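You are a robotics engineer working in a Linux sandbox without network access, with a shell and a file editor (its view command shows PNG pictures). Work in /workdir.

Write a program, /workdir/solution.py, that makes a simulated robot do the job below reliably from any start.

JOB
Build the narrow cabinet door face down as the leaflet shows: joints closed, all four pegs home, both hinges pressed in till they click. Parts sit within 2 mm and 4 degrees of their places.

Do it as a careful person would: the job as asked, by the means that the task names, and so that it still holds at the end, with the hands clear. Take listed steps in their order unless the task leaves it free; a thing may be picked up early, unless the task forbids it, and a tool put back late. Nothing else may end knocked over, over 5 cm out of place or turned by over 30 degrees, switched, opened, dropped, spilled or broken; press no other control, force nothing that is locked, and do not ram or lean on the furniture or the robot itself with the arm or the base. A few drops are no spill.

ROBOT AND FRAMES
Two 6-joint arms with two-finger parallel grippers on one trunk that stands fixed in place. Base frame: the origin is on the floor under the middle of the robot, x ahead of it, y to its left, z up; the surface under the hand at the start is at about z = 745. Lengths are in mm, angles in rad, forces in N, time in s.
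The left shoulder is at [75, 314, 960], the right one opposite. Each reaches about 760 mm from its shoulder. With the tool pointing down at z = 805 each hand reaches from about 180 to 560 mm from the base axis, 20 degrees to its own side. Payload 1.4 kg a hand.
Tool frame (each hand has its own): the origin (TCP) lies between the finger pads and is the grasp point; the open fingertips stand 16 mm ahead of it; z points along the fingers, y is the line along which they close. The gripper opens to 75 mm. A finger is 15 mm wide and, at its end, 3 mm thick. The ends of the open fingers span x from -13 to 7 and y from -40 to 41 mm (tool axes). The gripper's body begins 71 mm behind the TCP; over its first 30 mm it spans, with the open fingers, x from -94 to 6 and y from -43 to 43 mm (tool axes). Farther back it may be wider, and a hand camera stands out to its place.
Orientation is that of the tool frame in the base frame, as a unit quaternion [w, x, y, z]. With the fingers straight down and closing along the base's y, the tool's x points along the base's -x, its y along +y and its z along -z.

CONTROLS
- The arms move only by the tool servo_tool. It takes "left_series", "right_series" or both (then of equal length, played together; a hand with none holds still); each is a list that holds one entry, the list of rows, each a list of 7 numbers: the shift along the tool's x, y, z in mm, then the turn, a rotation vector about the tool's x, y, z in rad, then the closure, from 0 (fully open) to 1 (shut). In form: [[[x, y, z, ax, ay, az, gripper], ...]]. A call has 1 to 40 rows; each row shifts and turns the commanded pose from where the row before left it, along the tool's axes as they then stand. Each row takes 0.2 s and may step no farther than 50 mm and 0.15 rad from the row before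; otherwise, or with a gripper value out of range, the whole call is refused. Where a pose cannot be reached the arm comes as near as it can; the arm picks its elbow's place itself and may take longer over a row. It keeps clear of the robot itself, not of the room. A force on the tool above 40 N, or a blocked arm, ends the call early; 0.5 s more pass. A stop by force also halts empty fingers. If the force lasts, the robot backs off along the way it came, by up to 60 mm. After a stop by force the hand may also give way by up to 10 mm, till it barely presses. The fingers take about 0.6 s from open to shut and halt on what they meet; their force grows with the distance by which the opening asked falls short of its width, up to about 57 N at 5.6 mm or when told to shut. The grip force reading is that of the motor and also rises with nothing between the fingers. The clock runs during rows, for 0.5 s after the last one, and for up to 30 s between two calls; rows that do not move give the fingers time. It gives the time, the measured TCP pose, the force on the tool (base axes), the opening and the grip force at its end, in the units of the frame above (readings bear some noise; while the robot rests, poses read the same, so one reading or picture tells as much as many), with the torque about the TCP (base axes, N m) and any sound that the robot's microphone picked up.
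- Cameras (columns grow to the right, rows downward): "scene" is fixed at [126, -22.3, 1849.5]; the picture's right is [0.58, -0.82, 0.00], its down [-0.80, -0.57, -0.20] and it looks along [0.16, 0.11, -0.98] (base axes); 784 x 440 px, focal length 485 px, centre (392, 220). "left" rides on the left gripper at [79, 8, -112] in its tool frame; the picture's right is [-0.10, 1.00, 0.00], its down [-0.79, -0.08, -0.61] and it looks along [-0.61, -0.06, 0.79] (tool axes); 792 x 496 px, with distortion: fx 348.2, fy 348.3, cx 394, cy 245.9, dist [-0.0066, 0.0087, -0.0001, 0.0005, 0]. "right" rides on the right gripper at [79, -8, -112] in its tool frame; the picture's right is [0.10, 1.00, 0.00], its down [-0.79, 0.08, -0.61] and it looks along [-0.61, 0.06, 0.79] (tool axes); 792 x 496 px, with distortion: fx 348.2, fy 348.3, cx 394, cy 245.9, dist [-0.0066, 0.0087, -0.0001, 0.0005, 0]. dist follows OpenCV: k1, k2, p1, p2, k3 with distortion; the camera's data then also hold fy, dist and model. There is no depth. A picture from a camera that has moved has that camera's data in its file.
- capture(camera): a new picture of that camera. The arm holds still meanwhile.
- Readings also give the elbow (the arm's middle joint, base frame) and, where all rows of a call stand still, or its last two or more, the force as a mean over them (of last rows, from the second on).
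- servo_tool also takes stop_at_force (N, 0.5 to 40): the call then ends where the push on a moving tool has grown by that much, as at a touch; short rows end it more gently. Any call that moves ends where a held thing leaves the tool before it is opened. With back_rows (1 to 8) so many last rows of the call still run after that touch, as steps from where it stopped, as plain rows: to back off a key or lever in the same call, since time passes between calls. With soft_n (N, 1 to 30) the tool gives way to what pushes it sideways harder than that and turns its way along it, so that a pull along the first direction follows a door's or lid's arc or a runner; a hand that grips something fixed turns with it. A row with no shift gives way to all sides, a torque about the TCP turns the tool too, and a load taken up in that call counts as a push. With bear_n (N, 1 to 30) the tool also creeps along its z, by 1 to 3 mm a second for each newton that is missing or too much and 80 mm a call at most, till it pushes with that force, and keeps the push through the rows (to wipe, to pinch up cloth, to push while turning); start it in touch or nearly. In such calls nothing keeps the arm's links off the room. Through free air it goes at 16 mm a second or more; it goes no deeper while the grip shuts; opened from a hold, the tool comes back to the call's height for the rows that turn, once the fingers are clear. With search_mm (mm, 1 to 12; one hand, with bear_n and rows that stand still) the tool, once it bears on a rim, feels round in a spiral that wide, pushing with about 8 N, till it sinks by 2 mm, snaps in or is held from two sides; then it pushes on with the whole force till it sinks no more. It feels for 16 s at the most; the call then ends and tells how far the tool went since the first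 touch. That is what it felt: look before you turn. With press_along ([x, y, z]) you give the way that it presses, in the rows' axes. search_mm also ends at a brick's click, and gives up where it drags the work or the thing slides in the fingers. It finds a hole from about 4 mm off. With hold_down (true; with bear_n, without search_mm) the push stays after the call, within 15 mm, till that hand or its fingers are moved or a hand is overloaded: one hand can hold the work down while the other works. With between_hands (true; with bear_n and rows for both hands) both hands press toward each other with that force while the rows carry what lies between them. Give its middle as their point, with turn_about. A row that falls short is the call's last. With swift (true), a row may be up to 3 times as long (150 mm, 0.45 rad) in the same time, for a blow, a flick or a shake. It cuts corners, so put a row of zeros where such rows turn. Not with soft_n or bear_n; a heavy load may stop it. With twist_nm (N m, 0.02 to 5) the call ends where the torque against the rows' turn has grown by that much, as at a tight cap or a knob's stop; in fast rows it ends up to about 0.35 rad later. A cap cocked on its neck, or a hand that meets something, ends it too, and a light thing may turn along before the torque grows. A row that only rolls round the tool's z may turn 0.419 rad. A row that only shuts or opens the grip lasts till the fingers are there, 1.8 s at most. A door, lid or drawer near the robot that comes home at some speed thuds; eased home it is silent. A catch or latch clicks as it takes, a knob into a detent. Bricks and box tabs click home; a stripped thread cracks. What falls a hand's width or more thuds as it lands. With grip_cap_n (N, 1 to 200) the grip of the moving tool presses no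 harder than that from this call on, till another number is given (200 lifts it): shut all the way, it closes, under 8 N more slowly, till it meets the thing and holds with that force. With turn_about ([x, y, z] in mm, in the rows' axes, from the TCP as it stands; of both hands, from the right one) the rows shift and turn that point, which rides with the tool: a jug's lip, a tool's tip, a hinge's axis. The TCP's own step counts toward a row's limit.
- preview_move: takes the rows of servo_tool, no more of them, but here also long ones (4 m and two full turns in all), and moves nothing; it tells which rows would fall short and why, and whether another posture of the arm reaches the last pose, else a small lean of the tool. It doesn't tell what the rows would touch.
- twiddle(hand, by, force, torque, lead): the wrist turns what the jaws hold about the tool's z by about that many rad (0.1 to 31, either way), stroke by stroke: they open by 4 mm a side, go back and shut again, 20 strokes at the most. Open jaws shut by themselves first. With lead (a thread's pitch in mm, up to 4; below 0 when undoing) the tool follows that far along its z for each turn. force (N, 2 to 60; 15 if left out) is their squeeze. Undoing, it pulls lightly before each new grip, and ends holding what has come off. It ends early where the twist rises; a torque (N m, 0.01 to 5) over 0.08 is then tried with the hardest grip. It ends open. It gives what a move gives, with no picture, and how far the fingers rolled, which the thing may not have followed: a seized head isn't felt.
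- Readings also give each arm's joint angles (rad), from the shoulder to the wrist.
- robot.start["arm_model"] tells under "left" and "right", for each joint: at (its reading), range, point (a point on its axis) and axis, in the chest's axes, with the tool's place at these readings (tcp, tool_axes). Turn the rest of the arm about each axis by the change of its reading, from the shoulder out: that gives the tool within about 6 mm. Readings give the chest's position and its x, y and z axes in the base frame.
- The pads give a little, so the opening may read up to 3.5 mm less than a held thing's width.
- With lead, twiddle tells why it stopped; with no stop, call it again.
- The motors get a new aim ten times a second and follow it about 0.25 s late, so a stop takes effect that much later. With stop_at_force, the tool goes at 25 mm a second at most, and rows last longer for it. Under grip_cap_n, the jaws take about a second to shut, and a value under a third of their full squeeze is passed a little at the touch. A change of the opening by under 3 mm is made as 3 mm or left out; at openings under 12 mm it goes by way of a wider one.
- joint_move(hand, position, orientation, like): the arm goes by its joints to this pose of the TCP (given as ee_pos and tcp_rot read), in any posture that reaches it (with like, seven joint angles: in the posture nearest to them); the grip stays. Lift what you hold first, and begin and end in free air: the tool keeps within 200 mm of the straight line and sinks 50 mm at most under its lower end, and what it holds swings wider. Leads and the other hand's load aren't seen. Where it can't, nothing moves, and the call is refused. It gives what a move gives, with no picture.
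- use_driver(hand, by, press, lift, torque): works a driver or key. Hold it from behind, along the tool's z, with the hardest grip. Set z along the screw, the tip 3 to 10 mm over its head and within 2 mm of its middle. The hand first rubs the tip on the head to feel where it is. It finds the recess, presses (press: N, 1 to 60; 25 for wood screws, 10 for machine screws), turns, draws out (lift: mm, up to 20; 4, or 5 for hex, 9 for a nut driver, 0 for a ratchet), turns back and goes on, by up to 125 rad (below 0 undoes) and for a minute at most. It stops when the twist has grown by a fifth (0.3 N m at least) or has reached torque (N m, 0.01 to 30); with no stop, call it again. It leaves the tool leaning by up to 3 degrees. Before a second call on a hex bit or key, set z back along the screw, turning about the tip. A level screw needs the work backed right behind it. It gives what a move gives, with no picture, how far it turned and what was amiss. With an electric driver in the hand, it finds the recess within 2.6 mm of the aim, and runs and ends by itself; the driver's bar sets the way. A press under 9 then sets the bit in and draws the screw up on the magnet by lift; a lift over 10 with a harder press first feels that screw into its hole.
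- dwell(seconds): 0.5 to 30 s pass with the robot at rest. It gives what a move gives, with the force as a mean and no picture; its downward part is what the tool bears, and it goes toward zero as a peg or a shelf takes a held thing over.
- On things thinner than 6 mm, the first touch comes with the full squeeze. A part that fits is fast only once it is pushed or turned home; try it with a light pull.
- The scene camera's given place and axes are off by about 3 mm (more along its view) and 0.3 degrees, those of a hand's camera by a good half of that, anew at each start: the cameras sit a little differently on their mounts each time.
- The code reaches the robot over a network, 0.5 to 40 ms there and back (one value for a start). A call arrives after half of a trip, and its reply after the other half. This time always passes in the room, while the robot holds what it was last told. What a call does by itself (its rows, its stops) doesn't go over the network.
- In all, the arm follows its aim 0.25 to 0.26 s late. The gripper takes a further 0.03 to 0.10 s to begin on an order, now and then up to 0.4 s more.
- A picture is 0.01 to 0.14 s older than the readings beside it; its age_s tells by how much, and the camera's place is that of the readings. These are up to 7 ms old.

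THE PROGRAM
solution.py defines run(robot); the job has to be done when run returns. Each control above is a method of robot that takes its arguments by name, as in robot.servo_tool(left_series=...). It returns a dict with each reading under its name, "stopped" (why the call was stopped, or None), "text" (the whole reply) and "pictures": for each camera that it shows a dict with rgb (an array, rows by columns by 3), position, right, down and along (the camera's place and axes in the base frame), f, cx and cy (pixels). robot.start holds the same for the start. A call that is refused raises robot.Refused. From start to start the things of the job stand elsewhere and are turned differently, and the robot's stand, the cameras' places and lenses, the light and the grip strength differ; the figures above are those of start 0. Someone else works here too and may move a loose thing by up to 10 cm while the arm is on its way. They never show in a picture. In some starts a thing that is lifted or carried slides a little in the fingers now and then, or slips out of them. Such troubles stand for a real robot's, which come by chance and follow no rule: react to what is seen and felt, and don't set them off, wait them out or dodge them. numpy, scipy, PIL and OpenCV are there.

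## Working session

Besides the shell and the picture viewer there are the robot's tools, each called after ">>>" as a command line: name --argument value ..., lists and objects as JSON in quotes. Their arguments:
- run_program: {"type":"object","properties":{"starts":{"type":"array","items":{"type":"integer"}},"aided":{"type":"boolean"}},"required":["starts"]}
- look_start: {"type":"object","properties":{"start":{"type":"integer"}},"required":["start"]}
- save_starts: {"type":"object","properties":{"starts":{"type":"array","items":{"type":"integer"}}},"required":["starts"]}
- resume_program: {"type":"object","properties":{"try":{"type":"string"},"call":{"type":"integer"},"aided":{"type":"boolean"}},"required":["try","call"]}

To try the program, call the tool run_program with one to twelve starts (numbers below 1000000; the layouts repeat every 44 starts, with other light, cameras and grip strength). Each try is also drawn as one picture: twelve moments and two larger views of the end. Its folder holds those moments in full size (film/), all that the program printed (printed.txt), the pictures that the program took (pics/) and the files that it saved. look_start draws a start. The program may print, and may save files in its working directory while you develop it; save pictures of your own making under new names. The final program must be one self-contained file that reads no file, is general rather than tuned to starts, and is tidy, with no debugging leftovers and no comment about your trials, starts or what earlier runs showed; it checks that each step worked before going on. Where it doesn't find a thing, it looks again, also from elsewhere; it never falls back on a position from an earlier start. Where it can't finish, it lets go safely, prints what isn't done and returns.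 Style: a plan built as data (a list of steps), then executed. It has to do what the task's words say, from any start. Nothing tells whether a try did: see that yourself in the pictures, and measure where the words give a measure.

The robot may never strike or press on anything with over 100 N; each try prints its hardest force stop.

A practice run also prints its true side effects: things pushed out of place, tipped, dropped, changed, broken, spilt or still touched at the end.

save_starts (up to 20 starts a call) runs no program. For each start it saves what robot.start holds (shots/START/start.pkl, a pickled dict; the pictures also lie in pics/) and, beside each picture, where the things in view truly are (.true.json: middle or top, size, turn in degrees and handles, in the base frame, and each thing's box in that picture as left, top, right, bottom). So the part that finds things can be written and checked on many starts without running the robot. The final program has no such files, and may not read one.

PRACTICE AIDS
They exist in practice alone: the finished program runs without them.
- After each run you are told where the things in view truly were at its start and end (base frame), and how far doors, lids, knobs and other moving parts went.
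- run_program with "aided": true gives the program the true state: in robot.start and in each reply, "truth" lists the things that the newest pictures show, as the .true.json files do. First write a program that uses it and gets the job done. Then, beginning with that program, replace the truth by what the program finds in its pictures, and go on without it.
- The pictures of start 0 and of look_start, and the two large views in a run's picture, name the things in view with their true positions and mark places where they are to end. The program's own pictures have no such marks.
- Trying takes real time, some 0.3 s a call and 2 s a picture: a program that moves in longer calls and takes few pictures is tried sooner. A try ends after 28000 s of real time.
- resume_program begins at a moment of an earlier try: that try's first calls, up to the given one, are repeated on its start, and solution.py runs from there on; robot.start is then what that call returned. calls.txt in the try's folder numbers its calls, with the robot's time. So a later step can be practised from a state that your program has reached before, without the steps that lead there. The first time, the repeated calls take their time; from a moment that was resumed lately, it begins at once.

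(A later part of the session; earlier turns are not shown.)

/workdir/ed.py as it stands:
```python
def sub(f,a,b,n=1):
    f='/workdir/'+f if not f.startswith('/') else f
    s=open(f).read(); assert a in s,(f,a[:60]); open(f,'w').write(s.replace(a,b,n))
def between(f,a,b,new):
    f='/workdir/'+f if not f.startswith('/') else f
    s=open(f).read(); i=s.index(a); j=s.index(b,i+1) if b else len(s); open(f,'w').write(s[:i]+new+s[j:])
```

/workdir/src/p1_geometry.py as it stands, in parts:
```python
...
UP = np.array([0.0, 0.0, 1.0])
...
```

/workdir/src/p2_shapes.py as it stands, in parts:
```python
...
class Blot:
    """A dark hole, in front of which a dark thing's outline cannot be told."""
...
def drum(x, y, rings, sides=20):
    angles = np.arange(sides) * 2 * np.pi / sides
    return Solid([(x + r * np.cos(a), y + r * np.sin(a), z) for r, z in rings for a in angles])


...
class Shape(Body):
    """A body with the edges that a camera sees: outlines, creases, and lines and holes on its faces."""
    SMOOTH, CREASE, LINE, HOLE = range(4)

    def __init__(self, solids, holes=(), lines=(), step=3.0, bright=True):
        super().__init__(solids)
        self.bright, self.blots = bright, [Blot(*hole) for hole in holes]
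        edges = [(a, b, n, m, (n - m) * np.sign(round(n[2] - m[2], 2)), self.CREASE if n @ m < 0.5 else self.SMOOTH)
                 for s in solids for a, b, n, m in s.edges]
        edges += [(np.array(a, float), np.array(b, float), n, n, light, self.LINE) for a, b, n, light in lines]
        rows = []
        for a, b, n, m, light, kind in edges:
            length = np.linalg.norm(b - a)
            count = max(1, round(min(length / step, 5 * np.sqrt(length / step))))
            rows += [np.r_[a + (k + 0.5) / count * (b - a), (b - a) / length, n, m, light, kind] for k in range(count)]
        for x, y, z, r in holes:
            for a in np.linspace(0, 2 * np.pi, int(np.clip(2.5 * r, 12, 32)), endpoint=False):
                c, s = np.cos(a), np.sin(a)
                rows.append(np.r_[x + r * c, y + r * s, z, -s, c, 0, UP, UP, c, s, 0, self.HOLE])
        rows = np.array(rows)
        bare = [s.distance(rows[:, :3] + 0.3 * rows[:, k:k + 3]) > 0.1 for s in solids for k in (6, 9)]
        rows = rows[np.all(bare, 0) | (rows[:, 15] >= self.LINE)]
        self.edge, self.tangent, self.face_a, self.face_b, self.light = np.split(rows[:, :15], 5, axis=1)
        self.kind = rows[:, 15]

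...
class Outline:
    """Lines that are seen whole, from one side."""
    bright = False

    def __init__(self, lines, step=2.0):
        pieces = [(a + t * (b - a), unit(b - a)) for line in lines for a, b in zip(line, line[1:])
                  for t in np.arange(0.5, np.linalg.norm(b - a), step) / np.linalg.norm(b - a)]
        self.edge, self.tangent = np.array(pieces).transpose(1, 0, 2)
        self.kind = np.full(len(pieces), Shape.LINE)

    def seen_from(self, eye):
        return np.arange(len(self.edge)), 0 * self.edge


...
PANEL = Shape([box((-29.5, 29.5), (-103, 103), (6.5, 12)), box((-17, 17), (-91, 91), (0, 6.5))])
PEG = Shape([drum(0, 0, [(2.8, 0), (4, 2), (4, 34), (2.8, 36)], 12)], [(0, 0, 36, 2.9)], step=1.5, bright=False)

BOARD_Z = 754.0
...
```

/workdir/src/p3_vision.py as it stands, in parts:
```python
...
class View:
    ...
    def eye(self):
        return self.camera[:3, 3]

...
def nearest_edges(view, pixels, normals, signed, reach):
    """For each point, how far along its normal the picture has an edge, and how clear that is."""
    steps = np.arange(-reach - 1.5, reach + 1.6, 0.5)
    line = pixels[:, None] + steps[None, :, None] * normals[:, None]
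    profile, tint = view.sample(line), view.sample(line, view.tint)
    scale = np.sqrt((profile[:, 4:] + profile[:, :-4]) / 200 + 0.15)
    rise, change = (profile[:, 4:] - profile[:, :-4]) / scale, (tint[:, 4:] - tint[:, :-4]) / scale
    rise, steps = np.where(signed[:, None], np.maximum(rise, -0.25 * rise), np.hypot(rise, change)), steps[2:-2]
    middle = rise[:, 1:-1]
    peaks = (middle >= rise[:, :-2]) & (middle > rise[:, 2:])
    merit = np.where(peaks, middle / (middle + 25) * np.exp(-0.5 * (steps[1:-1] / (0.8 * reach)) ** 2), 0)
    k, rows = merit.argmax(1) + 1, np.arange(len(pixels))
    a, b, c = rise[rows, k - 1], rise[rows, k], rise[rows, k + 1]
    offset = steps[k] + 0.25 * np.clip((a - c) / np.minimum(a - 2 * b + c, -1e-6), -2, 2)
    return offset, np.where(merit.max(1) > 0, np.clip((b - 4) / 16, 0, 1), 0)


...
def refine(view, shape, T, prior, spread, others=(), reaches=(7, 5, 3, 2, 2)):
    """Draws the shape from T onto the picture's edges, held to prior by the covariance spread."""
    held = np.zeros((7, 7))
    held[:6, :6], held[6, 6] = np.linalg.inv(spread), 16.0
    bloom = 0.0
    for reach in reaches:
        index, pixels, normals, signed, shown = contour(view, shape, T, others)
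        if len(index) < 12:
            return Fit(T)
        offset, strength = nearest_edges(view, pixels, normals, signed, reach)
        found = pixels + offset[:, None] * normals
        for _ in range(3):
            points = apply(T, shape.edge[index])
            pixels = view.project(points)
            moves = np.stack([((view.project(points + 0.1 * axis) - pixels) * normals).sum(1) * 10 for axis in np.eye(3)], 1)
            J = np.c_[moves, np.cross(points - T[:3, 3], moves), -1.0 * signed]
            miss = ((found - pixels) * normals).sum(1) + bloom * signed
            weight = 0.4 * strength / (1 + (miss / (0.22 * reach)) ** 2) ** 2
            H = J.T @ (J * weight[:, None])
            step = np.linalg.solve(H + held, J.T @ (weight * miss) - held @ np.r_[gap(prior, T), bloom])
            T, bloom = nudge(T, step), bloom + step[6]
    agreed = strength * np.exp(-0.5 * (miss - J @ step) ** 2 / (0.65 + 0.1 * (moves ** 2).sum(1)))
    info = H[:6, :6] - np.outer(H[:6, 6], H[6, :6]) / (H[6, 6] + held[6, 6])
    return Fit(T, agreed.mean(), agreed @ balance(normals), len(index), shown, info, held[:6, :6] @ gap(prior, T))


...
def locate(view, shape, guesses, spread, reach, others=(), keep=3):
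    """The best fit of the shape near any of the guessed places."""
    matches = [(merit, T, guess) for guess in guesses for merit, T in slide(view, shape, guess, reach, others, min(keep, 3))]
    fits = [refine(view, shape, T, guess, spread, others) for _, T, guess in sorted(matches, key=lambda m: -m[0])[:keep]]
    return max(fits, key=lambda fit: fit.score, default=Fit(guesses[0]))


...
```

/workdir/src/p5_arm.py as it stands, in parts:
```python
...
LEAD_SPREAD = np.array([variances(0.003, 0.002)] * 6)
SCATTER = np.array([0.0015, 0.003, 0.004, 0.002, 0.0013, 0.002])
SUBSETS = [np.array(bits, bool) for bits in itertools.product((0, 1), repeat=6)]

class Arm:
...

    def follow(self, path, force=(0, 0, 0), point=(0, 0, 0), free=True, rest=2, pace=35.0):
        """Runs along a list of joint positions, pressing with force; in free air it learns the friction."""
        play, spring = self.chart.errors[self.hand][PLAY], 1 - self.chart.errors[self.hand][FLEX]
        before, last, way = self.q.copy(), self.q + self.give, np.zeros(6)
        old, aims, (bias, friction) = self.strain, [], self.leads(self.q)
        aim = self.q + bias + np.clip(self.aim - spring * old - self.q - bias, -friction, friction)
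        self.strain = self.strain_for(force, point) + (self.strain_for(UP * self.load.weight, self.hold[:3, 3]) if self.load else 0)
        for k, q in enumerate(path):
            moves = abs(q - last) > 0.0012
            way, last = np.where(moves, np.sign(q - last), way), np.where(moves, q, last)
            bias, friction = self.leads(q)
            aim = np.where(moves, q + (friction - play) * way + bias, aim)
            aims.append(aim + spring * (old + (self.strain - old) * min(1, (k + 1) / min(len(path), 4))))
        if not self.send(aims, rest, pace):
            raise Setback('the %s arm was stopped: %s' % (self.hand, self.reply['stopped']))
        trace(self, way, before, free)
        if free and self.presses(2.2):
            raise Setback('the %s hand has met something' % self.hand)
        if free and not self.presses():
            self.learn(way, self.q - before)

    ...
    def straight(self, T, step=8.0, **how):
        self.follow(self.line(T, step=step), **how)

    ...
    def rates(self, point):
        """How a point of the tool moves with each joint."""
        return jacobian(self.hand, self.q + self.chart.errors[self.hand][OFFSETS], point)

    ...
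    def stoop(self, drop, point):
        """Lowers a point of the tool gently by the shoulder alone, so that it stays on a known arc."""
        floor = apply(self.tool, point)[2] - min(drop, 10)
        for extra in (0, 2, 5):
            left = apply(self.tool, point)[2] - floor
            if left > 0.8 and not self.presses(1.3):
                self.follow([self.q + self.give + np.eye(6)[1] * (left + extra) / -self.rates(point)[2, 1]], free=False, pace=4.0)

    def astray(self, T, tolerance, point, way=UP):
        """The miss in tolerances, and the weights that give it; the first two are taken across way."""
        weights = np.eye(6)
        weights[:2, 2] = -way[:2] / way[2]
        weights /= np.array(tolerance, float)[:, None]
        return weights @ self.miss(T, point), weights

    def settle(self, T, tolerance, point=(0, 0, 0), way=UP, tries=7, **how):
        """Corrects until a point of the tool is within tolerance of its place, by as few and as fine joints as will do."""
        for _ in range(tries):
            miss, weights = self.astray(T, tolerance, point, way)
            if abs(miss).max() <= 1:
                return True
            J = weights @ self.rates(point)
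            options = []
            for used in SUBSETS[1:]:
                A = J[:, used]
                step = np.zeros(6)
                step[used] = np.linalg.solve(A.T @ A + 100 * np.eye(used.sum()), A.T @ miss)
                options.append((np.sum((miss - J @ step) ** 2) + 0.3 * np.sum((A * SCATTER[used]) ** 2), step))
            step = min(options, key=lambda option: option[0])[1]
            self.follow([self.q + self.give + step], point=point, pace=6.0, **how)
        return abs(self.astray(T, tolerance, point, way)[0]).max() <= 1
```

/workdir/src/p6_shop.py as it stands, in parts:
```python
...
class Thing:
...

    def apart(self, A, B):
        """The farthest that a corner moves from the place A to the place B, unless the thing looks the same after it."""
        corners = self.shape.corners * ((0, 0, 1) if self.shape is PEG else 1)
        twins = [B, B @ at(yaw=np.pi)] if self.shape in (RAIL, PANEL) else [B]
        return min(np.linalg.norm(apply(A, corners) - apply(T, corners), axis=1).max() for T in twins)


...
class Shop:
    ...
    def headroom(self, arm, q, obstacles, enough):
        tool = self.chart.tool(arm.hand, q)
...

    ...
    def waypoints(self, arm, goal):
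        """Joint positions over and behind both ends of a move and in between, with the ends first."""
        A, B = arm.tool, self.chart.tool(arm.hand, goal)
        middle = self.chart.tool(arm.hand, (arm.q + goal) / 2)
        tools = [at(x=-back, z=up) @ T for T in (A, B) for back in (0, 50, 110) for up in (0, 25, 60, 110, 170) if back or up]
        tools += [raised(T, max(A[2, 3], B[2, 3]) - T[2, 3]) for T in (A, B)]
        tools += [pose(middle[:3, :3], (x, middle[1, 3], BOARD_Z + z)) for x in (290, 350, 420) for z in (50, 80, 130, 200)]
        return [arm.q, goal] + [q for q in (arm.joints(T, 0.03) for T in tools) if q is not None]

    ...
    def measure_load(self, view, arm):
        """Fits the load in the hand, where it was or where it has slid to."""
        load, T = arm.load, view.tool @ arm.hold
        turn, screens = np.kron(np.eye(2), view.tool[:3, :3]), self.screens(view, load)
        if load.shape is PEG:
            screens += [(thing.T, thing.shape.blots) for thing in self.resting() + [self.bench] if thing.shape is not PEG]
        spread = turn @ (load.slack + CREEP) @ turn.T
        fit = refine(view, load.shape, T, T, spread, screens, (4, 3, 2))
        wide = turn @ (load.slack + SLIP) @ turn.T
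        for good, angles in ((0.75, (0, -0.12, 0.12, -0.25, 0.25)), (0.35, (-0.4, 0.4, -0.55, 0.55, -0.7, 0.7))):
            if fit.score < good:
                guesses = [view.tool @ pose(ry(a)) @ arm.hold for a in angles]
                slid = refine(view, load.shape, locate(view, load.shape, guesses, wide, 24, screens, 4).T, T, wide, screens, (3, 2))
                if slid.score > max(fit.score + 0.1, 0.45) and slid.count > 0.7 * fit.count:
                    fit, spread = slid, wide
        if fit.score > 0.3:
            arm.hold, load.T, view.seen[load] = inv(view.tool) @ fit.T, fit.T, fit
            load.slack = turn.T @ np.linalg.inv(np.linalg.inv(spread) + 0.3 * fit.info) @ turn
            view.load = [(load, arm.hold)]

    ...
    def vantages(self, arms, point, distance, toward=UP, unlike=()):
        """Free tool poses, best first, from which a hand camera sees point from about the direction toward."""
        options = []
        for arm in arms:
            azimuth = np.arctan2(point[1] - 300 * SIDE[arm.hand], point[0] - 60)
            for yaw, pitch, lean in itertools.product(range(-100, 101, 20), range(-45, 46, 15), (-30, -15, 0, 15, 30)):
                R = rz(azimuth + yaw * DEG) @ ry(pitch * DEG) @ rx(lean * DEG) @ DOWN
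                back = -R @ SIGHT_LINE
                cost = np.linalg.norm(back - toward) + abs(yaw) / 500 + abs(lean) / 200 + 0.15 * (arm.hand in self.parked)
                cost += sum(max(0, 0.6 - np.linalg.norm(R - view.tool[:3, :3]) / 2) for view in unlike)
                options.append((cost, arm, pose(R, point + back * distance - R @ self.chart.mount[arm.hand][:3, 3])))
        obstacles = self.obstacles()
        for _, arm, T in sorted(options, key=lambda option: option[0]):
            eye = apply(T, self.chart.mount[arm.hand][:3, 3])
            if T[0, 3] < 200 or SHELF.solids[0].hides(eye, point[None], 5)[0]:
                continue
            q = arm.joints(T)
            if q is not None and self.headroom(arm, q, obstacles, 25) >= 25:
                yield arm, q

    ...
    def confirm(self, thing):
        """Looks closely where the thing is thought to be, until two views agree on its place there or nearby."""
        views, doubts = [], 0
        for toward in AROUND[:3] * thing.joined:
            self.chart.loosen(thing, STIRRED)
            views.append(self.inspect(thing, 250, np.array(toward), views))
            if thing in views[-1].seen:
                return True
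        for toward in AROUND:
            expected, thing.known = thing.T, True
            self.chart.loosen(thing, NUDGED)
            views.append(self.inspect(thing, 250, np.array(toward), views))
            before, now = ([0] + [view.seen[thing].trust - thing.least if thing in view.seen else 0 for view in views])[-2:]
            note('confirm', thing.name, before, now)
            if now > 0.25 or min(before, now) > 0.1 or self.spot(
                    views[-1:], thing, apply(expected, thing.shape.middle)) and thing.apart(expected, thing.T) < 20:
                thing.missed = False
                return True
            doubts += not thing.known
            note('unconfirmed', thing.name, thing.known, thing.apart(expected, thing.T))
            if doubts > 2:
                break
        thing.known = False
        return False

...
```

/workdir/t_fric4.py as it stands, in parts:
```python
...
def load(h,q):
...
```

```bash
cd /workdir; cat src/p1_geometry.py src/p4_chart.py; cat devrun.py cfg.py stub.py build.py nt.sh ed.py
```

```text
"""Builds the narrow cabinet door: rails, panel, plain stile, pegs and hinges, in the leaflet's order.

Lengths are in mm, angles in rad and forces in N. The door frame has its origin under the middle of the
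bored stile, x toward the fence, y to the left and z up.
"""
import collections
import contextlib
import itertools

import cv2
import numpy as np
from scipy.sparse.csgraph import dijkstra
from scipy.spatial import ConvexHull
from scipy.spatial.transform import Rotation


class Setback(Exception):
    """An attempt did not work; the step may be tried again."""


class OutOfReach(Setback):
    """A move was not begun, because the arm has no way there."""


# ---------------------------------------------------------------- poses

DOWN = np.diag([-1.0, 1.0, -1.0])
UP = np.array([0.0, 0.0, 1.0])
DEG = np.pi / 180


def rx(a):
    c, s = np.cos(a), np.sin(a)
    return np.array([[1, 0, 0], [0, c, -s], [0, s, c]])


def ry(a):
    c, s = np.cos(a), np.sin(a)
    return np.array([[c, 0, s], [0, 1, 0], [-s, 0, c]])


def rz(a):
    c, s = np.cos(a), np.sin(a)
    return np.array([[c, -s, 0], [s, c, 0], [0, 0, 1]])


def rot(vector):
    return cv2.Rodrigues(np.array(vector, float))[0]


def rotvec(R):
    return Rotation.from_matrix(R[:3, :3]).as_rotvec()


def pose(R=None, p=(0, 0, 0)):
    T = np.eye(4)
    if R is not None:
        T[:3, :3] = R
    T[:3, 3] = p
    return T


def at(x=0.0, y=0.0, z=0.0, yaw=0.0):
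    return pose(rz(yaw), (x, y, z))


def inv(T):
    return pose(T[:3, :3].T, -T[:3, :3].T @ T[:3, 3])


def apply(T, points):
    return np.asarray(points, float) @ T[:3, :3].T + T[:3, 3]


def unit(v):
    return v / (np.linalg.norm(v, axis=-1, keepdims=True) + 1e-12)


def nudge(T, x):
    """T shifted by x[:3] and turned about its own origin by x[3:], both along the outer axes."""
    return pose(rot(x[3:6]) @ T[:3, :3], T[:3, 3] + x[:3])


def gap(A, B):
    """The nudge that takes A to B."""
    return np.r_[B[:3, 3] - A[:3, 3], rotvec(B[:3, :3] @ A[:3, :3].T)]


def raised(T, height):
    return at(z=height) @ T


def yaw_of(T):
    return np.arctan2(-T[0, 1], T[1, 1])


def tilt_of(T):
    return np.arccos(np.clip(T[2, 2], -1, 1))


def levers(frames, axes, point):
    """How a body at point moves when it is turned about each axis through each frame's origin."""
    axes = np.array(axes)
    return np.vstack([np.cross(axes, point - np.array([F[:3, 3] for F in frames])).T, axes.T])


def carried(A, B):
    """The nudge that B gets from a nudge of A, if it rides on A."""
    return np.hstack([np.eye(6, 3), levers([A] * 3, np.eye(3), B[:3, 3])])


# ---------------------------------------------------------------- arm kinematics

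SIDE = {'left': 1, 'right': -1}
JOINT_LOW = np.array([-2.583, -1.535, 0.035, -1.535, -1.535, -2.059])
JOINT_HIGH = np.array([3.019, 2.059, 3.054, 1.535, 1.535, 2.059])
STIFFNESS = np.array([80.0, 80.0, 80.0, 10.0, 10.0, 10.0])
WRIST = np.array([-44.0, 0.0, -166.3])


def read_joints(reply, hand):
    return np.array(reply[hand + '_joint angles'])[[0, 1, 3, 4, 5, 6]] - (0, 0, 0, 0, np.pi / 2, 0)


def links(hand, q):
    """The frames of the six joints and of the tool."""
    s = SIDE[hand]
    frames = [pose(rz(-s * q[0]), (60, 300 * s, 960))]
    for R, p in ((ry(q[1]), (20, 0, 0)), (ry(q[2] - np.pi / 2), (0, 0, 264)), (ry(q[3] - np.pi / 2), (245, 0, 60)),
                 (rx(s * q[4]), (0, 0, -74)), (rz(s * q[5]), (0, 0, 0)), (DOWN, (-44, 0, -166.3))):
        frames.append(frames[-1] @ pose(R, p))
    return frames


def forward(hand, q):
    return links(hand, q)[-1]


def loads(hand, q):
    """For each joint, a measure of the weight that it bears, or else of how far it is turned."""
    L = links(hand, q)
    out = [np.hypot(*(F[:2, 3] - L[0][:2, 3])) for F in L]
    return np.r_[q[0] - 0.4, (out[4] - 350) / 300, (out[4] - out[2] - 200) / 300, (out[6] - out[3]) / 300, q[4], q[5] - 0.4]


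def jacobian(hand, q, point):
    """How a point of the tool frame moves and turns with each joint."""
    s, L = SIDE[hand], links(hand, q)
    axes = [-s * L[0][:3, 2], L[1][:3, 1], L[2][:3, 1], L[3][:3, 1], s * L[4][:3, 0], s * L[5][:3, 2]]
    return levers(L[:6], axes, apply(L[6], point))


def inverse(hand, T):
    """The joints that put the tool at T, which may be a stack of poses; NaN where that is out of reach."""
    s = SIDE[hand]
    wx, wy, wz = np.moveaxis(T[..., :3, :3] @ WRIST + T[..., :3, 3] - (60, 300 * s, 960), -1, 0)
    azimuth = np.arctan2(wy, wx)
    M, c, n = T[..., :3, :3] @ DOWN, np.cos(azimuth)[..., None], np.sin(azimuth)[..., None]
    out, across = c * M[..., 0, :] + n * M[..., 1, :], c * M[..., 1, :] - n * M[..., 0, :]
    pitch, lean = np.arctan2(out[..., 2], M[..., 2, 2]), -np.arcsin(np.clip(across[..., 2], -1, 1))
    x, z = np.hypot(wx, wy) - 20 + 74 * np.sin(pitch), wz + 74 * np.cos(pitch)
    upper, fore = 264, np.hypot(245, 60)
    cosine = (x * x + z * z - upper ** 2 - fore ** 2) / (2 * upper * fore)
    bend = np.arccos(np.where(abs(cosine) > 1, np.nan, cosine))
    shoulder = np.arctan2(x, z) - np.arctan2(fore * np.sin(bend), upper + fore * cosine)
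    elbow = bend + np.arctan2(60, 245)
    roll = np.arctan2(across[..., 0], across[..., 1])
    return np.stack([-s * azimuth, shoulder, elbow, pitch - shoulder - elbow + np.pi, s * lean, s * roll], -1)
from p3_vision import *
# ---------------------------------------------------------------- where the arms and the things truly are

OFFSETS, WANDER, PLAY, FLEX, SAG, BASE, FLANGE = (slice(6 * k, 6 * k + 6) for k in range(7))
ARM_SIGMA = np.r_[0.02, 0.04, 0.04, 0.05, 0.04, 0.04,
                  0.0007, 0.001, 0.001, 0.0015, 0.0015, 0.0015,
                  [0.003] * 6,
                  0.04, 0.01, 0.02, 0.015, 0.03, 0.03,
                  0.01, 0.02, 0.02, 0.02, 0.01, 0.005,
                  5, 5, 7, 0.015, 0.015, 0.003,
                  2.5, 2.5, 2.5, 0.015, 0.015, 0.02]
AT_EASE = np.zeros((2, 6))
FIT_NOISE = variances(0.12, 0.12, 0.2, 0.002, 0.002, 0.001)


class Chart:
    """A Kalman filter over the errors of both arms and the places of the things that their cameras see."""

    def __init__(self, start):
        self.mount = {hand: sight_mount(start, hand) for hand in SIDE}
        self.errors = {hand: np.zeros(len(ARM_SIGMA)) for hand in SIDE}
        for errors in self.errors.values():
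            errors[PLAY], errors[FLEX] = (-0.003, -0.001, -0.001, -0.001, -0.002, -0.001), (-0.14, -0.026, -0.06, -0.04, -0.11, -0.04)
        self.slots = {hand: np.arange(len(ARM_SIGMA)) + k * len(ARM_SIGMA) for k, hand in enumerate(SIDE)}
        self.P = np.diag(np.tile(ARM_SIGMA, 2) ** 2)
        self.things = []

    def ends(self, hand):
        """The corrections at the arm's foot and at its tool."""
        x, shoulder = self.errors[hand], at(60, 300 * SIDE[hand], 960)
        return nudge(shoulder, x[BASE]) @ inv(shoulder), nudge(np.eye(4), x[FLANGE])

    def frames(self, hand, q, effort=AT_EASE):
        """The true tool and joints, and the joints' loads, at the readings q; effort is each joint's last way and its strain."""
        x, load = self.errors[hand], loads(hand, q)
        true = q + x[OFFSETS] + x[WANDER] + x[PLAY] * effort[0] + x[FLEX] * effort[1] + x[SAG] * load
        foot, flange = self.ends(hand)
        return foot @ forward(hand, true) @ flange, true, load

    def tool(self, hand, q, effort=AT_EASE):
        return self.frames(hand, q, effort)[0]

    def rough_joints(self, hand, T):
        """The readings, but for the sag, at which the tool truly is at T, which may be a stack of poses."""
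        foot, flange = self.ends(hand)
        return inverse(hand, inv(foot) @ T @ inv(flange)) - self.errors[hand][OFFSETS] - self.errors[hand][WANDER]

    def joints(self, hand, T):
        """The joint readings at which the tool truly is at T, or None."""
        q = rough = self.rough_joints(hand, T)
        if np.isnan(q).any():
            return None
        for _ in range(2):
            q = rough - self.errors[hand][SAG] * loads(hand, q)
        return q

    def sensitivity(self, hand, q, effort, point):
        """How a point that rides with the camera moves with each error of the arm."""
        tool, true, load = self.frames(hand, q, effort)
        J = jacobian(hand, true, (point - tool[:3, 3]) @ forward(hand, true)[:3, :3])

        def rigid(origin, R):
            return np.hstack([np.vstack([R, np.zeros((3, 3))]), levers([origin] * 3, R.T, point)])

        return np.hstack([J, J, J * effort[0], J * effort[1], J * load, rigid(links(hand, q)[0], np.eye(3)),
                          rigid(tool, tool[:3, :3])])

    def travelled(self, hand, distance):
        """The part of the error that belongs to a posture fades as the arm leaves it."""
        kept, index = np.exp(-distance / 0.8 - min(0.12, 20 * distance)), self.slots[hand][WANDER]
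        self.errors[hand][WANDER] *= kept
        self.P[index] *= kept
        self.P[:, index] *= kept
        self.P[index, index] += (1 - kept ** 2) * ARM_SIGMA[WANDER] ** 2

    def doubt(self, hand):
        index = self.slots[hand][WANDER]
        self.P[index, index] += (2 * ARM_SIGMA[WANDER]) ** 2

    def put(self, thing, T, spread):
        """Forgets what was known of the thing's place."""
        if thing not in self.things:
            self.things.append(thing)
            self.slots[thing] = len(self.P) + np.arange(6)
            self.P = np.pad(self.P, (0, 6))
        index = self.slots[thing]
        thing.T = T
        self.P[index] = self.P[:, index] = 0
        self.P[np.ix_(index, index)] = spread

    def tie(self, thing, other, spread, offset=np.eye(4)):
        """Puts the thing at an offset from the other one, as uncertain as that and by spread more."""
        self.put(thing, other.T @ offset, spread)
        copy = np.eye(len(self.P))
        copy[np.ix_(self.slots[thing], self.slots[other])] = carried(other.T, thing.T)
        self.P = copy @ self.P @ copy.T

    def loosen(self, thing, spread):
        self.P[np.ix_(self.slots[thing], self.slots[thing])] += spread

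    def jolt(self, things, spread):
        """Allows for the things having moved as one, about the first of them."""
        G = np.zeros((len(self.P), 6))
        for thing in things:
            G[self.slots[thing]] = carried(things[0].T, thing.T)
        self.P += G @ spread @ G.T

    def relation(self, view, thing):
        J = np.zeros((6, len(self.P)))
        J[:, self.slots[view.arm]] = -self.sensitivity(view.arm, view.q, view.effort, thing.T[:3, 3])
        J[:, self.slots[thing]] = np.eye(6)
        return J

    def spread(self, view, thing):
        """The covariance of the thing's place as seen from this view's camera."""
        J = self.relation(view, thing)
        return J @ self.P @ J.T + FIT_NOISE

    def aim(self, view):
        view.tool = self.tool(view.arm, view.q, view.effort)
        view.camera = view.tool @ self.mount[view.arm]

    def surprise(self, view, thing, fit):
        """How many standard deviations the fit lies from what was expected."""
        S = self.spread(view, thing)
        shift = S @ np.linalg.solve(fit.info @ S + np.eye(6), fit.info @ gap(thing.T, fit.T) + fit.pull)
        return np.sqrt(shift @ np.linalg.solve(S, shift))

    def update(self, view, thing, fit):
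        seen, done = inv(view.camera) @ fit.T, np.zeros(len(self.P))
        for _ in range(3):
            J = self.relation(view, thing)
            gain = self.P @ J.T @ np.linalg.inv(fit.info @ (J @ self.P @ J.T + FIT_NOISE) + np.eye(6))
            step = gain @ (fit.info @ (gap(thing.T, view.camera @ seen) + J @ done) + fit.pull) - done
            done += step
            for hand in SIDE:
                self.errors[hand] += step[self.slots[hand]]
            for other in self.things:
                other.T = nudge(other.T, step[self.slots[other]])
            self.aim(view)
        self.P -= gain @ fit.info @ J @ self.P
        self.P = (self.P + self.P.T) / 2
"""dev harness: logs calls and views, saves checkpoints"""
import sys,pickle,time,os,traceback,copyreg,io
sys.path.insert(0,'/workdir/src')
import numpy as np
np.set_printoptions(precision=2,suppress=True,linewidth=200)
import p9_job as M
from p9_job import *
from dev import truth_pose
class Tap:
    limit=1150
    def __init__(self,robot):
        self.r=robot; self.start=robot.start; self.Refused=robot.Refused; self.n=0; self.truth=robot.start.get('truth'); self.log=[]; self.pic=None; self.all={}; self.time=0
    def __getattr__(self,name):
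        if name.startswith('__'): raise AttributeError(name)
        f=getattr(self.r,name)
        def call(**k):
            if self.n>=self.limit: raise RuntimeError('call limit')
            r=f(**k); self.n+=1
            if name=='capture':
                self.truth=r.get('truth'); self.pic=r['pictures'][k['camera']]
            else:
                self.time=r.get('time',self.time); self.log.append((self.n,name,{a:b for a,b in r.items() if a not in('pictures','truth')}))
            return r
        return call
SHARED={k:v for k,v in vars(M).items() if isinstance(v,Body)}
class P(pickle.Pickler):
    def persistent_id(s,o):
        if isinstance(o,Tap): return 'tap'
        if isinstance(o,Body):
            for k,v in SHARED.items():
                if v is o: return k
class U(pickle.Unpickler):
    def persistent_load(s,k): return s.tap if k=='tap' else SHARED[k]
STATE={}
def hook(J,tap):
    shots=STATE.setdefault('shots',[]); STATE['J']=J; STATE['tap']=tap
    pic,look=type(J).picture,type(J).look
    def picture(self,arm):
        v=pic(self,arm); p=dict(tap.pic); p['rgb']=cv2.imencode('.png',p['rgb'])[1]
        v.shot=dict(n=tap.n,pic=p,truth=tap.truth,arm=v.arm,q=v.q,effort=v.effort,opening=arm.opening,camera=v.camera,tool=v.tool,things=[],wanted=[]); shots.append(v.shot); return v
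    def look_(self,arm,*w):
        before={t:t.T for t in self.things}
        v=look(self,arm,*w); self.chart.aim(v)
        v.shot.update(camera=v.camera,tool=v.tool,wanted=[self.things.index(t) for t in w],things=[(t.name,(v.tool@arm.hold if t is arm.load else t.T),v.seen[t].score if t in v.seen else None,t is arm.load) for t in self.things+[self.bench] if t.known]); return v
    type(J).picture=picture; type(J).look=look_
def save(name):
    J,tap=STATE['J'],STATE['tap']; views=J.views; J.views=[]
    with open(name+'.ckpt','wb') as f: P(f).dump((J,tap.n))
    J.views=views; note('ckpt',name,'call',tap.n)
def begin(robot,ckpt=None):
    tap=Tap(robot)
    if ckpt:
        u=U(open(ckpt,'rb')); u.tap=tap; J,tap.n=u.load()
        fresh=door_parts()
        for a in J.arms:
            if not hasattr(a,'learnt'): a.unsure=LEAD_SPREAD.copy(); a.learnt=np.zeros((6,2))
        if not hasattr(J,'frame_y'): J.frame_y,J.panel_range=None,np.array([-2.,2.])
        for a,b in zip(J.things,fresh): a.grips,a.rests,a.least,a.weight=b.grips,b.rests,b.least,b.weight
    else: J=Job(tap)
    hook(J,tap); return J,tap
def end():
    tap=STATE['tap']
    pickle.dump(dict(shots=STATE['shots'],start=dict(tap.start),log=tap.log,trace=TRACE),open('log.pkl','wb'))
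    open('notes.txt','w').write('\n'.join(NOTES)+'\n')
NOTES=[]
def note(*a):
    if 'tap' not in STATE: return
    NOTES.append('[%d] '%STATE['tap'].n+' '.join(('%.2f'%x if isinstance(x,float) else str(x)) for x in a))
    if not isinstance(STATE['tap'].r.start,dict) or STATE['tap'].r.start: open('notes.txt','a').write(NOTES[-1]+'\n')
import builtins; builtins.note=note
TRACE=[]
def trace(arm,way,before,free):
    if 'tap' in STATE: TRACE.append(dict(n=STATE['tap'].n,hand=arm.hand,way=way,before=before,free=free,aim=arm.aim.copy(),strain=arm.strain.copy(),q=arm.q.copy(),bias=arm.leads(arm.q)[0],friction=arm.leads(arm.q)[1],in_step=arm.in_step,force=arm.force,load=arm.load.name if arm.load else None))
builtins.trace=trace
def truths():
    out={}
    for s in STATE['shots']:
        for t in s['truth'] or []: out[(t['name'],tuple(t['centre']))]=t
    return list(out.values())
def cheat(J):
    T=truths(); A=J.bored.T@inv([truth_pose(t) for t in T if 'bored' in t['name']][0])
    for key,ths in (('plain',[J.plain]),('panel',[J.panel]),('rail',J.rails),('hinge',J.hinges)):
        for th,t in zip(ths,[t for t in T if key in t['name']]):
            J.chart.put(th,A@truth_pose(t),variances(2,2,2,.05,.05,.03) if key=='hinge' else variances(2,2,.1,.001,.001,.02)); th.known=True
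def survey(J):
    J.spot=lambda *a: None; J.survey(); del J.spot; cheat(J)
def tell(*keys):
    tap=STATE['tap']; note('TRUTH',*['%s %s y%d t%d;'%(t['name'].split()[-2][:5]+t['name'].split()[-1][:3],[int(c) for c in t['centre']],t['yaw']+90,t['tilt']) for t in tap.truth or [] if any(k in t['name'] for k in keys)])
builtins.tell=tell
builtins.checkpoint=lambda step: save('s%d'%(PLAN.index(step)))
CKPT=None; STEPS=range(12)
import sys; sys.path.insert(0,'/workdir')
from devrun import *
import cfg
def run(robot):
    J,tap=begin(robot,cfg.CKPT)
    try:
        if cfg.CKPT: J.survey=None; del J.survey; type(J).survey=lambda s: None; J.tries.clear()
        if hasattr(cfg,'setup'): cfg.setup(J)
        left=J.execute([s for k,s in enumerate(PLAN) if k in cfg.STEPS])
        note('END',[s.name for s in left],'time',tap.time,'cpu',time.process_time())
    except Exception: note(traceback.format_exc())
    finally: end()
import glob,re,sys
out=[]
for f in sorted(glob.glob('/workdir/src/p[1-9]_*.py')):
    s=open(f).read()
    s=re.sub(r'^from p\d_\w+ import \*\n','\n\n',s)
    out.append(s.rstrip('\n')+'\n')
s=''.join(out)
s=re.sub(r'    def report\(self\):\n.*\n\n','',s)
s=re.sub(r'^ *(note|tell|trace|self\.report)\(.*\n','',s,flags=re.M)
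s=re.sub(r'^ *if step not in self.passed: note.*\n','',s,flags=re.M)
assert not re.search(r'\b(note|tell|trace|checkpoint|report)\(',s.replace('np.trace(',''))
compile(s,'solution.py','exec')
open(sys.argv[1] if sys.argv[1:] else '/workdir/solution.py','w').write(s)
print(len(s.splitlines()),'lines')
#!/bin/bash
# notes without shove lines
for r in "$@"; do echo "== $r"; grep -v -e ' shove ' -e '^ *[~^]' -e 'ckpt' /workdir/runs/$r/notes.txt | grep -v '^  File "solution' | cut -c1-230 | tail -${N:-40}; done
def sub(f,a,b,n=1):
    f='/workdir/'+f if not f.startswith('/') else f
    s=open(f).read(); assert a in s,(f,a[:60]); open(f,'w').write(s.replace(a,b,n))
def between(f,a,b,new):
    f='/workdir/'+f if not f.startswith('/') else f
    s=open(f).read(); i=s.index(a); j=s.index(b,i+1) if b else len(s); open(f,'w').write(s[:i]+new+s[j:])
```

```bash
cd /workdir; cat t_peg3.py; cat off.py; cat t_plan.py | head -60; ls runs | tail -30
```

```text
from t_peg import *
import p3_vision as V, glob
from show import shots
from dev import truth_pose
orig=V.nearest_edges; src=open('src/p3_vision.py').read()
i=src.index('def nearest_edges'); code=src[i:src.index('def balance')].replace('(b - 4) / 16','(b - LO) / SPAN'); exec(code,V.__dict__)
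rng=np.random.default_rng(0)
shapes={'ring':Shape([drum(0,0,[(2.55,0),(3.75,2),(3.75,34),(2.55,36)],12)],[(0,0,36,2.55)],step=1.5,bright=False),'bare':Shape([drum(0,0,[(2.55,0),(3.75,2),(3.75,34),(2.55,36)],12)],step=1.5,bright=False)}
R={}
for run in ('032_start38','032_start9','032_start30','032_start0','030_start22'):
    S=shots(run)
    for s in S:
        B=[T for n,T,sc,h in s['things'] if n=='bench']
        if not B: continue
        v=None
        for k,(n,T,sc,h) in enumerate(s['things']):
            if n!='peg' or h or k not in s['wanted']: continue
            p=apply(inv(B[0]),T[:3,3]); kind='store' if p[1]>220 and p[0]>-60 else 'door' if p[0]>-100 and abs(p[1])<140 else 'board'
            v=v or view_of(s); scr=[(T2,SH[n2].solids) for n2,T2,_,_ in s['things'] if n2 not in('peg',)]
            for off in [(0,0,0)]+[np.r_[rng.uniform(12,40)*unit(rng.normal(size=2)),0] for _ in range(2)]:
                T0=at(*off)@T; row=[]
                for V.LO,V.SPAN in ((4,16),(3,9),(2,6)):
                    for sh in shapes.values():
                        sp=variances(3,3,.7,.02,.02,.001)
                        f=refine(v,sh,locate(v,sh,[T0],sp,12,scr,3).T,T0,sp,scr,(3,2)); row.append(f.score if f.count>=25 else np.nan)
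                if not np.isnan(row).any(): R.setdefault((kind,'neg' if np.any(off) else 'pos'),[]).append(row)
np.set_printoptions(precision=2)
for k,r in sorted(R.items()): print(k,len(r),'median',np.median(r,0),'tail',np.percentile(r,12 if k[1]=='pos' else 93,axis=0))
from devrun import *
import devrun
class Dummy:
    start={}; Refused=Exception
def ck(path): return begin(Dummy(),'/workdir/runs/'+path+'.ckpt')[0]
def at_call(run,ck_,n):
    """state of a run at a picture, roughly: chart from the checkpoint, places from the shot"""
    J=ck(run+'/'+ck_); L=pickle.load(open(f'/workdir/runs/{run}/log.pkl','rb'))
    s=max((s for s in L['shots'] if s['n']<=n and s['things']),key=lambda s:s['n']); r=[r for k,_,r in L['log'] if k<=s['n']][-1]
    for a in J.arms: a.reply=r; a.q=read_joints(r,a.hand); a.aim=a.q+a.leads(a.q)[0]; a.load=None
    left=[t for t in J.things+[J.bench] if t.known]
    for name,T,sc,h in s['things']:
        t=next((t for t in left if t.name==name),None)
        if t is None: continue
        left.remove(t); t.T=T
        if h: a=J.arms[s['arm']=='left']; a.load=t; a.hold=inv(s['tool'])@T; a.width=a.opening
    return J,s
"""plans every layout with the true places, teleporting"""
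import sys,time
from off import *
from truth import things
from dev import start_of
class R:
    def __init__(s,st): s.start=st
def setup(s):
    J=Job(R(start_of(s))); T=things(s); S=variances(1,1,1,.01,.01,.01)
    bench=[np.array(t['centre'])+(d,0,0) for t in T for k,d in (('layout',13),('bored',0),('leaflet',-150)) if k in t['name']][0]; B=at(bench[0],bench[1],754)
    J.chart.put(J.bench,B,S); J.bench.known=True; J.chart.put(J.bored,B@at(5),S); J.bored.known=True
    for key,ths in (('plain',[J.plain]),('panel',[J.panel]),('rail',J.rails),('hinge',J.hinges)):
        for th,t in zip(ths,[t for t in T if key in t['name']]): J.chart.put(th,truth_pose(t),S); th.known=True
    for p,(x,y) in zip(J.pegs,PEG_STORE): J.chart.put(p,B@at(x,y),S); p.known=True
    return J
def go(J,th,goals,final=None):
    if not th.known: return '?'
    out=''
    for k in range(5):
        c,a,g,tg,fin=J.choose(th,goals,3)
        if a is None: out+='FAIL(%s t%d y%d)'%(J.in_door(th.T)[:2,3].round(),tilt_of(th.T)/DEG,yaw_of(th.T)/DEG); tg=goals[0]; break
        out+=a.hand[0]
        if fin: out+='%d'%(np.arccos(-(tg[-1].T@g.T)[2,2])/DEG); break
        th.T=tg[1].T
    th.T=(final or tg[-1]).T; th.joined=True; return out
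def near(J,c,seat): return min([t for t in c if not t.joined],key=lambda t:np.linalg.norm(J.off(t,seat)[:2]) if t.known else 1e9)
for s in map(int,sys.argv[1:] if __name__=="__main__" else []):
    J=setup(s); t=time.process_time(); out=[]
    for side in (1,-1):
        seat=J.rail_seat(side); out.append(go(J,near(J,J.rails,seat),[[seat.moved(-32,-2*side),seat]]))
    out.append(go(J,J.panel,[[Place(J.bored,at(x,0,0,yaw)) for x in (-110,-72)] for yaw in (0,np.pi)],Place(J.bored,at(-50))))
    out.append(go(J,J.plain,[[Place(J.bored,at(x,0,0,np.pi)) for x in (-132,-122)]],Place(J.bored,at(-100,0,0,np.pi)))); out.append('|')
    if not J.plain.known: J.chart.put(J.plain,J.bored.T@at(-100,0,0,np.pi),np.eye(6)); J.plain.known=True
    for step in PLAN[5:9]:
        seat=J.peg_seat(*step.args); goals=[[Place(seat.base,seat.offset@at(z=z,yaw=yaw*DEG)) for z in (20,0)] for yaw in range(0,360,15)]
        out.append(go(J,min([p for p in J.pegs if not p.joined],key=lambda p:J.choose(p,goals,3)[0]),goals))
    out.append('|')
    for side in (1,-1):
        seat=J.hinge_seat(side); goals=[[seat.moved(z=15),seat]]
        out.append(go(J,min([p for p in J.hinges if not p.joined],key=lambda p:J.choose(p,goals,3)[0] if p.known else 1e9),goals))
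    print(s,J.bench.T[:2,3],' '.join(out),'%.0fs'%(time.process_time()-t),flush=True)
025_start30
025_start41
025_start42
025_start9
026_start3
027_start3
028_start0
028_start13
028_start17
028_start30
028_start41
028_start9
029_start13
030_start0
030_start17
030_start22
030_start30
030_start38
030_start9
031_start22
032_start0
032_start17
032_start30
032_start38
032_start41
032_start9
033_start38
034_start38
035_start38
036_start38
```

```bash
cd /workdir; cp -r src old/src_036; python3 - <<'EOF'
from ed import sub,between
# ---- p5
f='src/p5_arm.py'
sub(f,"SCATTER = np.array([0.0015, 0.003, 0.004, 0.002, 0.0013, 0.002])\n","SCATTER = np.array([0.0015, 0.003, 0.0045, 0.002, 0.0013, 0.002])\nPITCHING = np.array([0, 1, 1, 1, 0, 0], bool)\n")
sub(f,'''free=True, rest=2, pace=35.0):
        """Runs along a list of joint positions, pressing with force; in free air it learns the friction."""''','''free=True, rest=2, pace=35.0, calm=False):
        """Runs along a list of joint positions, pressing with force; in free air it learns the friction.

        With calm, the pitching joints that are not to move are left to their friction, so that no jitter shifts them.
        """''')
sub(f,"aim = self.q + bias + np.clip(self.aim - spring * old - self.q - bias, -friction, friction)\n","aim = self.q + bias + np.clip(self.aim - spring * old - self.q - bias, -friction, friction) * ~(PITCHING & calm)\n")
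sub(f,"/ -self.rates(point)[2, 1]], free=False, pace=4.0)","/ -self.rates(point)[2, 1]], free=False, pace=4.0, calm=True)")
between(f,"    def settle(",None,'''    def settle(self, T, tolerance, point=(0, 0, 0), way=UP, tries=7, **how):
        """Corrects until a point of the tool is within tolerance of its place, by as few and as fine joints as will do."""
        for k in range(tries):
            miss, weights = self.astray(T, tolerance, point, way)
            if abs(miss).max() <= 1 + 0.2 * k:
                return
            if (abs(miss) > np.maximum(1, np.repeat((4, 0.04), 3) / tolerance)).any():
                self.straight(T, point=point, **how)
                continue
            J = weights @ self.rates(point)
            scatter = SCATTER / np.where(PITCHING, max(np.sin(self.q[2] - 0.24), 0.2), 1)
            options = []
            for used in SUBSETS[1:]:
                A = J[:, used]
                step = np.zeros(6)
                step[used] = np.linalg.solve(A.T @ A + 100 * np.eye(used.sum()), A.T @ miss)
                step /= max(1, abs(step).max() / 0.04)
                options.append((np.sum((miss - J @ step) ** 2) + 0.3 * np.sum((A * scatter[used]) ** 2), step))
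            step = min(options, key=lambda option: option[0])[1]
            self.follow([self.q + self.give + step], point=point, pace=6.0, calm=True, **how)
''')
# ---- p2/p3
f='src/p2_shapes.py'
sub(f,'''    """A body with the edges that a camera sees: outlines, creases, and lines and holes on its faces."""''','''    """A body with the edges that a camera sees: outlines, creases, and lines and holes on its faces.

    A bright shape is lighter than what is around it; contrast is how strong its edges are likely to be.
    """''')
sub(f,"step=3.0, bright=True):","step=3.0, bright=True, contrast=1.0):")
sub(f,"self.bright, self.blots = bright, [Blot(*hole) for hole in holes]","self.bright, self.contrast, self.blots = bright, contrast, [Blot(*hole) for hole in holes]")
sub(f,"    bright = False\n","    bright, contrast = False, 1.0\n")
sub(f,"PEG = Shape([drum(0, 0, [(2.8, 0), (4, 2), (4, 34), (2.8, 36)], 12)], [(0, 0, 36, 2.9)], step=1.5, bright=False)\n",
"PEG = Shape([drum(0, 0, [(2.55, 0), (3.75, 2), (3.75, 34), (2.55, 36)], 12)], step=1.5, bright=False, contrast=0.4)\nHELD_PEG = Shape(PEG.solids, [(0, 0, 36, 2.55)], step=1.5, bright=False, contrast=0.4)\n")
f='src/p3_vision.py'
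sub(f,'''    """For each point, how far along its normal the picture has an edge, and how clear that is."""''','''    """For each point, how far along its normal the picture has an edge, and how strong that is."""''')
sub(f,"np.where(merit.max(1) > 0, np.clip((b - 4) / 16, 0, 1), 0)","np.where(merit.max(1) > 0, b, 0)")
sub(f,"        offset, strength = nearest_edges(view, pixels, normals, signed, reach)\n","        offset, rise = nearest_edges(view, pixels, normals, signed, reach)\n        strength = np.clip((rise / shape.contrast - 4) / 16, 0, 1)\n")
# ---- p6
f='src/p6_shop.py'
sub(f,"for back in (0, 50, 110) for up","for back in (0, 50, 110, -50) for up")
sub(f,'''        if load.shape is PEG:
            screens += [(thing.T''','''        shape = HELD_PEG if load.shape is PEG else load.shape
        if load.shape is PEG:
            screens += [(thing.T''')
sub(f,"fit = refine(view, load.shape, T, T, spread, screens, (4, 3, 2))","fit = refine(view, shape, T, T, spread, screens, (4, 3, 2))")
sub(f,"slid = refine(view, load.shape, locate(view, load.shape, guesses, wide, 24, screens, 4).T, T, wide, screens, (3, 2))\n                if slid.score > max(fit.score + 0.1, 0.45) and",
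      "slid = refine(view, shape, locate(view, shape, guesses, wide, 24, screens, 4).T, T, wide, screens, (3, 2))\n                if slid.score > max(fit.score + 0.1, 0.57 if load.shape is PEG else 0.45) and")
sub(f,"if q is not None and self.headroom(arm, q, obstacles, 25) >= 25:","if q is not None and q[2] > 0.75 and self.headroom(arm, q, obstacles, 25) >= 25:")
sub(f,"before, now = ([0] + [view.seen[thing].trust - thing.least if thing in view.seen else 0 for view in views])[-2:]",
      "before, now = ([0] + [thing.surplus(view.seen[thing]) if thing in view.seen else 0 for view in views])[-2:]")
sub(f,'''    def apart(self, A, B):''','''    def surplus(self, fit):
        """By how much a fit is better than it has to be; of a long thing, a part is enough."""
        return max(fit.trust - self.least, (fit.score - 0.45) * (self.shape.radius > 90))

    def apart(self, A, B):''')
EOF
sed -n 1,200p t_peg.py | head -40; grep -n "peg" runs/03[0-2]_*/notes.txt | grep -i -e setback -e find | cut -c1-200 | head -40
```

```text
import sys,pickle,glob
from off import *
def view_of(s):
    p=dict(s['pic']); p['rgb']=cv2.imdecode(p['rgb'],1); v=View(p,s['opening']); v.camera=s['camera']; v.tool=s['tool']; return v
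SH={'bored stile':BORED_STILE,'plain stile':PLAIN_STILE,'panel':PANEL,'rail':RAIL,'hinge':HINGE,'peg':PEG,'bench':BENCH}
def peg(r,c=1.2,h=2,top=2.9): return Shape([drum(0,0,[(r-c,0),(r,h),(r,36-h),(r-c,36)],12)],[(0,0,36,top)] if top else [],step=1.5,bright=False)
def cases(pat):
    for run in sorted(glob.glob(pat)):
        for s in pickle.load(open(run+'/log.pkl','rb'))['shots']:
            for name,T,score,held in s['things']:
                if name=='peg' and score and score>0.5:
                    B=[t[1] for t in s['things'] if t[0]=='bench'][0]
                    scr=[(B,FITTINGS.solids)]+[(t[1],SH[t[0]].solids+(SH[t[0]].blots if held else [])) for t in s['things'] if 'stile' in t[0]]+[(B,BENCH.blots)]*held
                    yield run,s,T,held,scr
if __name__=='__main__':
    M_=[peg(4),peg(3.8),peg(3.6),peg(3.4),peg(3.7,.8,1.2),peg(3.7,.5,.8),peg(3.7,top=0),peg(3.7,top=2.5)]
    R={}
    for run,s,T,held,scr in cases('runs/03[02]_*'):
        v=view_of(s); R.setdefault((run,held),[]).append([refine(v,m,T,T,variances(.7,.7,.7,.02,.02,.001),scr,(3,2,2)).score for m in M_])
    for k,r in R.items(): print(k,len(r),np.mean(r,0))
runs/032_start30/notes.txt:238:[481] SETBACK the peg is not where it was
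runs/032_start30/notes.txt:239:[483] find peg True
runs/032_start30/notes.txt:295:[580] SETBACK no grip takes the peg to its place
runs/032_start30/notes.txt:297:[582] SETBACK no grip takes the peg to its place
runs/032_start30/notes.txt:299:[584] SETBACK no grip takes the peg to its place
runs/032_start30/notes.txt:301:[586] SETBACK no grip takes the peg to its place
runs/032_start30/notes.txt:303:[588] SETBACK no grip takes the peg to its place
runs/032_start30/notes.txt:305:[590] SETBACK no grip takes the peg to its place
runs/032_start30/notes.txt:307:[592] SETBACK no grip takes the peg to its place
runs/032_start30/notes.txt:309:[594] SETBACK no grip takes the peg to its place
runs/032_start38/notes.txt:383:[606] find peg True
runs/032_start38/notes.txt:391:[634] SETBACK the peg is not where it was
runs/032_start38/notes.txt:392:[636] find peg True
runs/032_start38/notes.txt:457:[803] SETBACK the peg is not where it was
runs/032_start38/notes.txt:458:[805] find peg True
runs/032_start38/notes.txt:500:[873] SETBACK no grip takes the peg to its place
runs/032_start38/notes.txt:502:[875] SETBACK no grip takes the peg to its place
runs/032_start38/notes.txt:504:[877] SETBACK no grip takes the peg to its place
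runs/032_start38/notes.txt:506:[879] SETBACK no grip takes the peg to its place
runs/032_start38/notes.txt:508:[881] SETBACK no grip takes the peg to its place
runs/032_start38/notes.txt:510:[883] SETBACK no grip takes the peg to its place
runs/032_start38/notes.txt:512:[885] SETBACK no grip takes the peg to its place
runs/032_start38/notes.txt:514:[887] SETBACK no grip takes the peg to its place
runs/032_start9/notes.txt:489:[839] SETBACK the peg is not where it was
runs/032_start9/notes.txt:490:[841] find peg True
runs/032_start9/notes.txt:508:[865] SETBACK the peg is not where it was
runs/032_start9/notes.txt:509:[867] find peg True
runs/032_start9/notes.txt:535:[902] SETBACK the peg is not where it was
runs/032_start9/notes.txt:536:[904] find peg True
```

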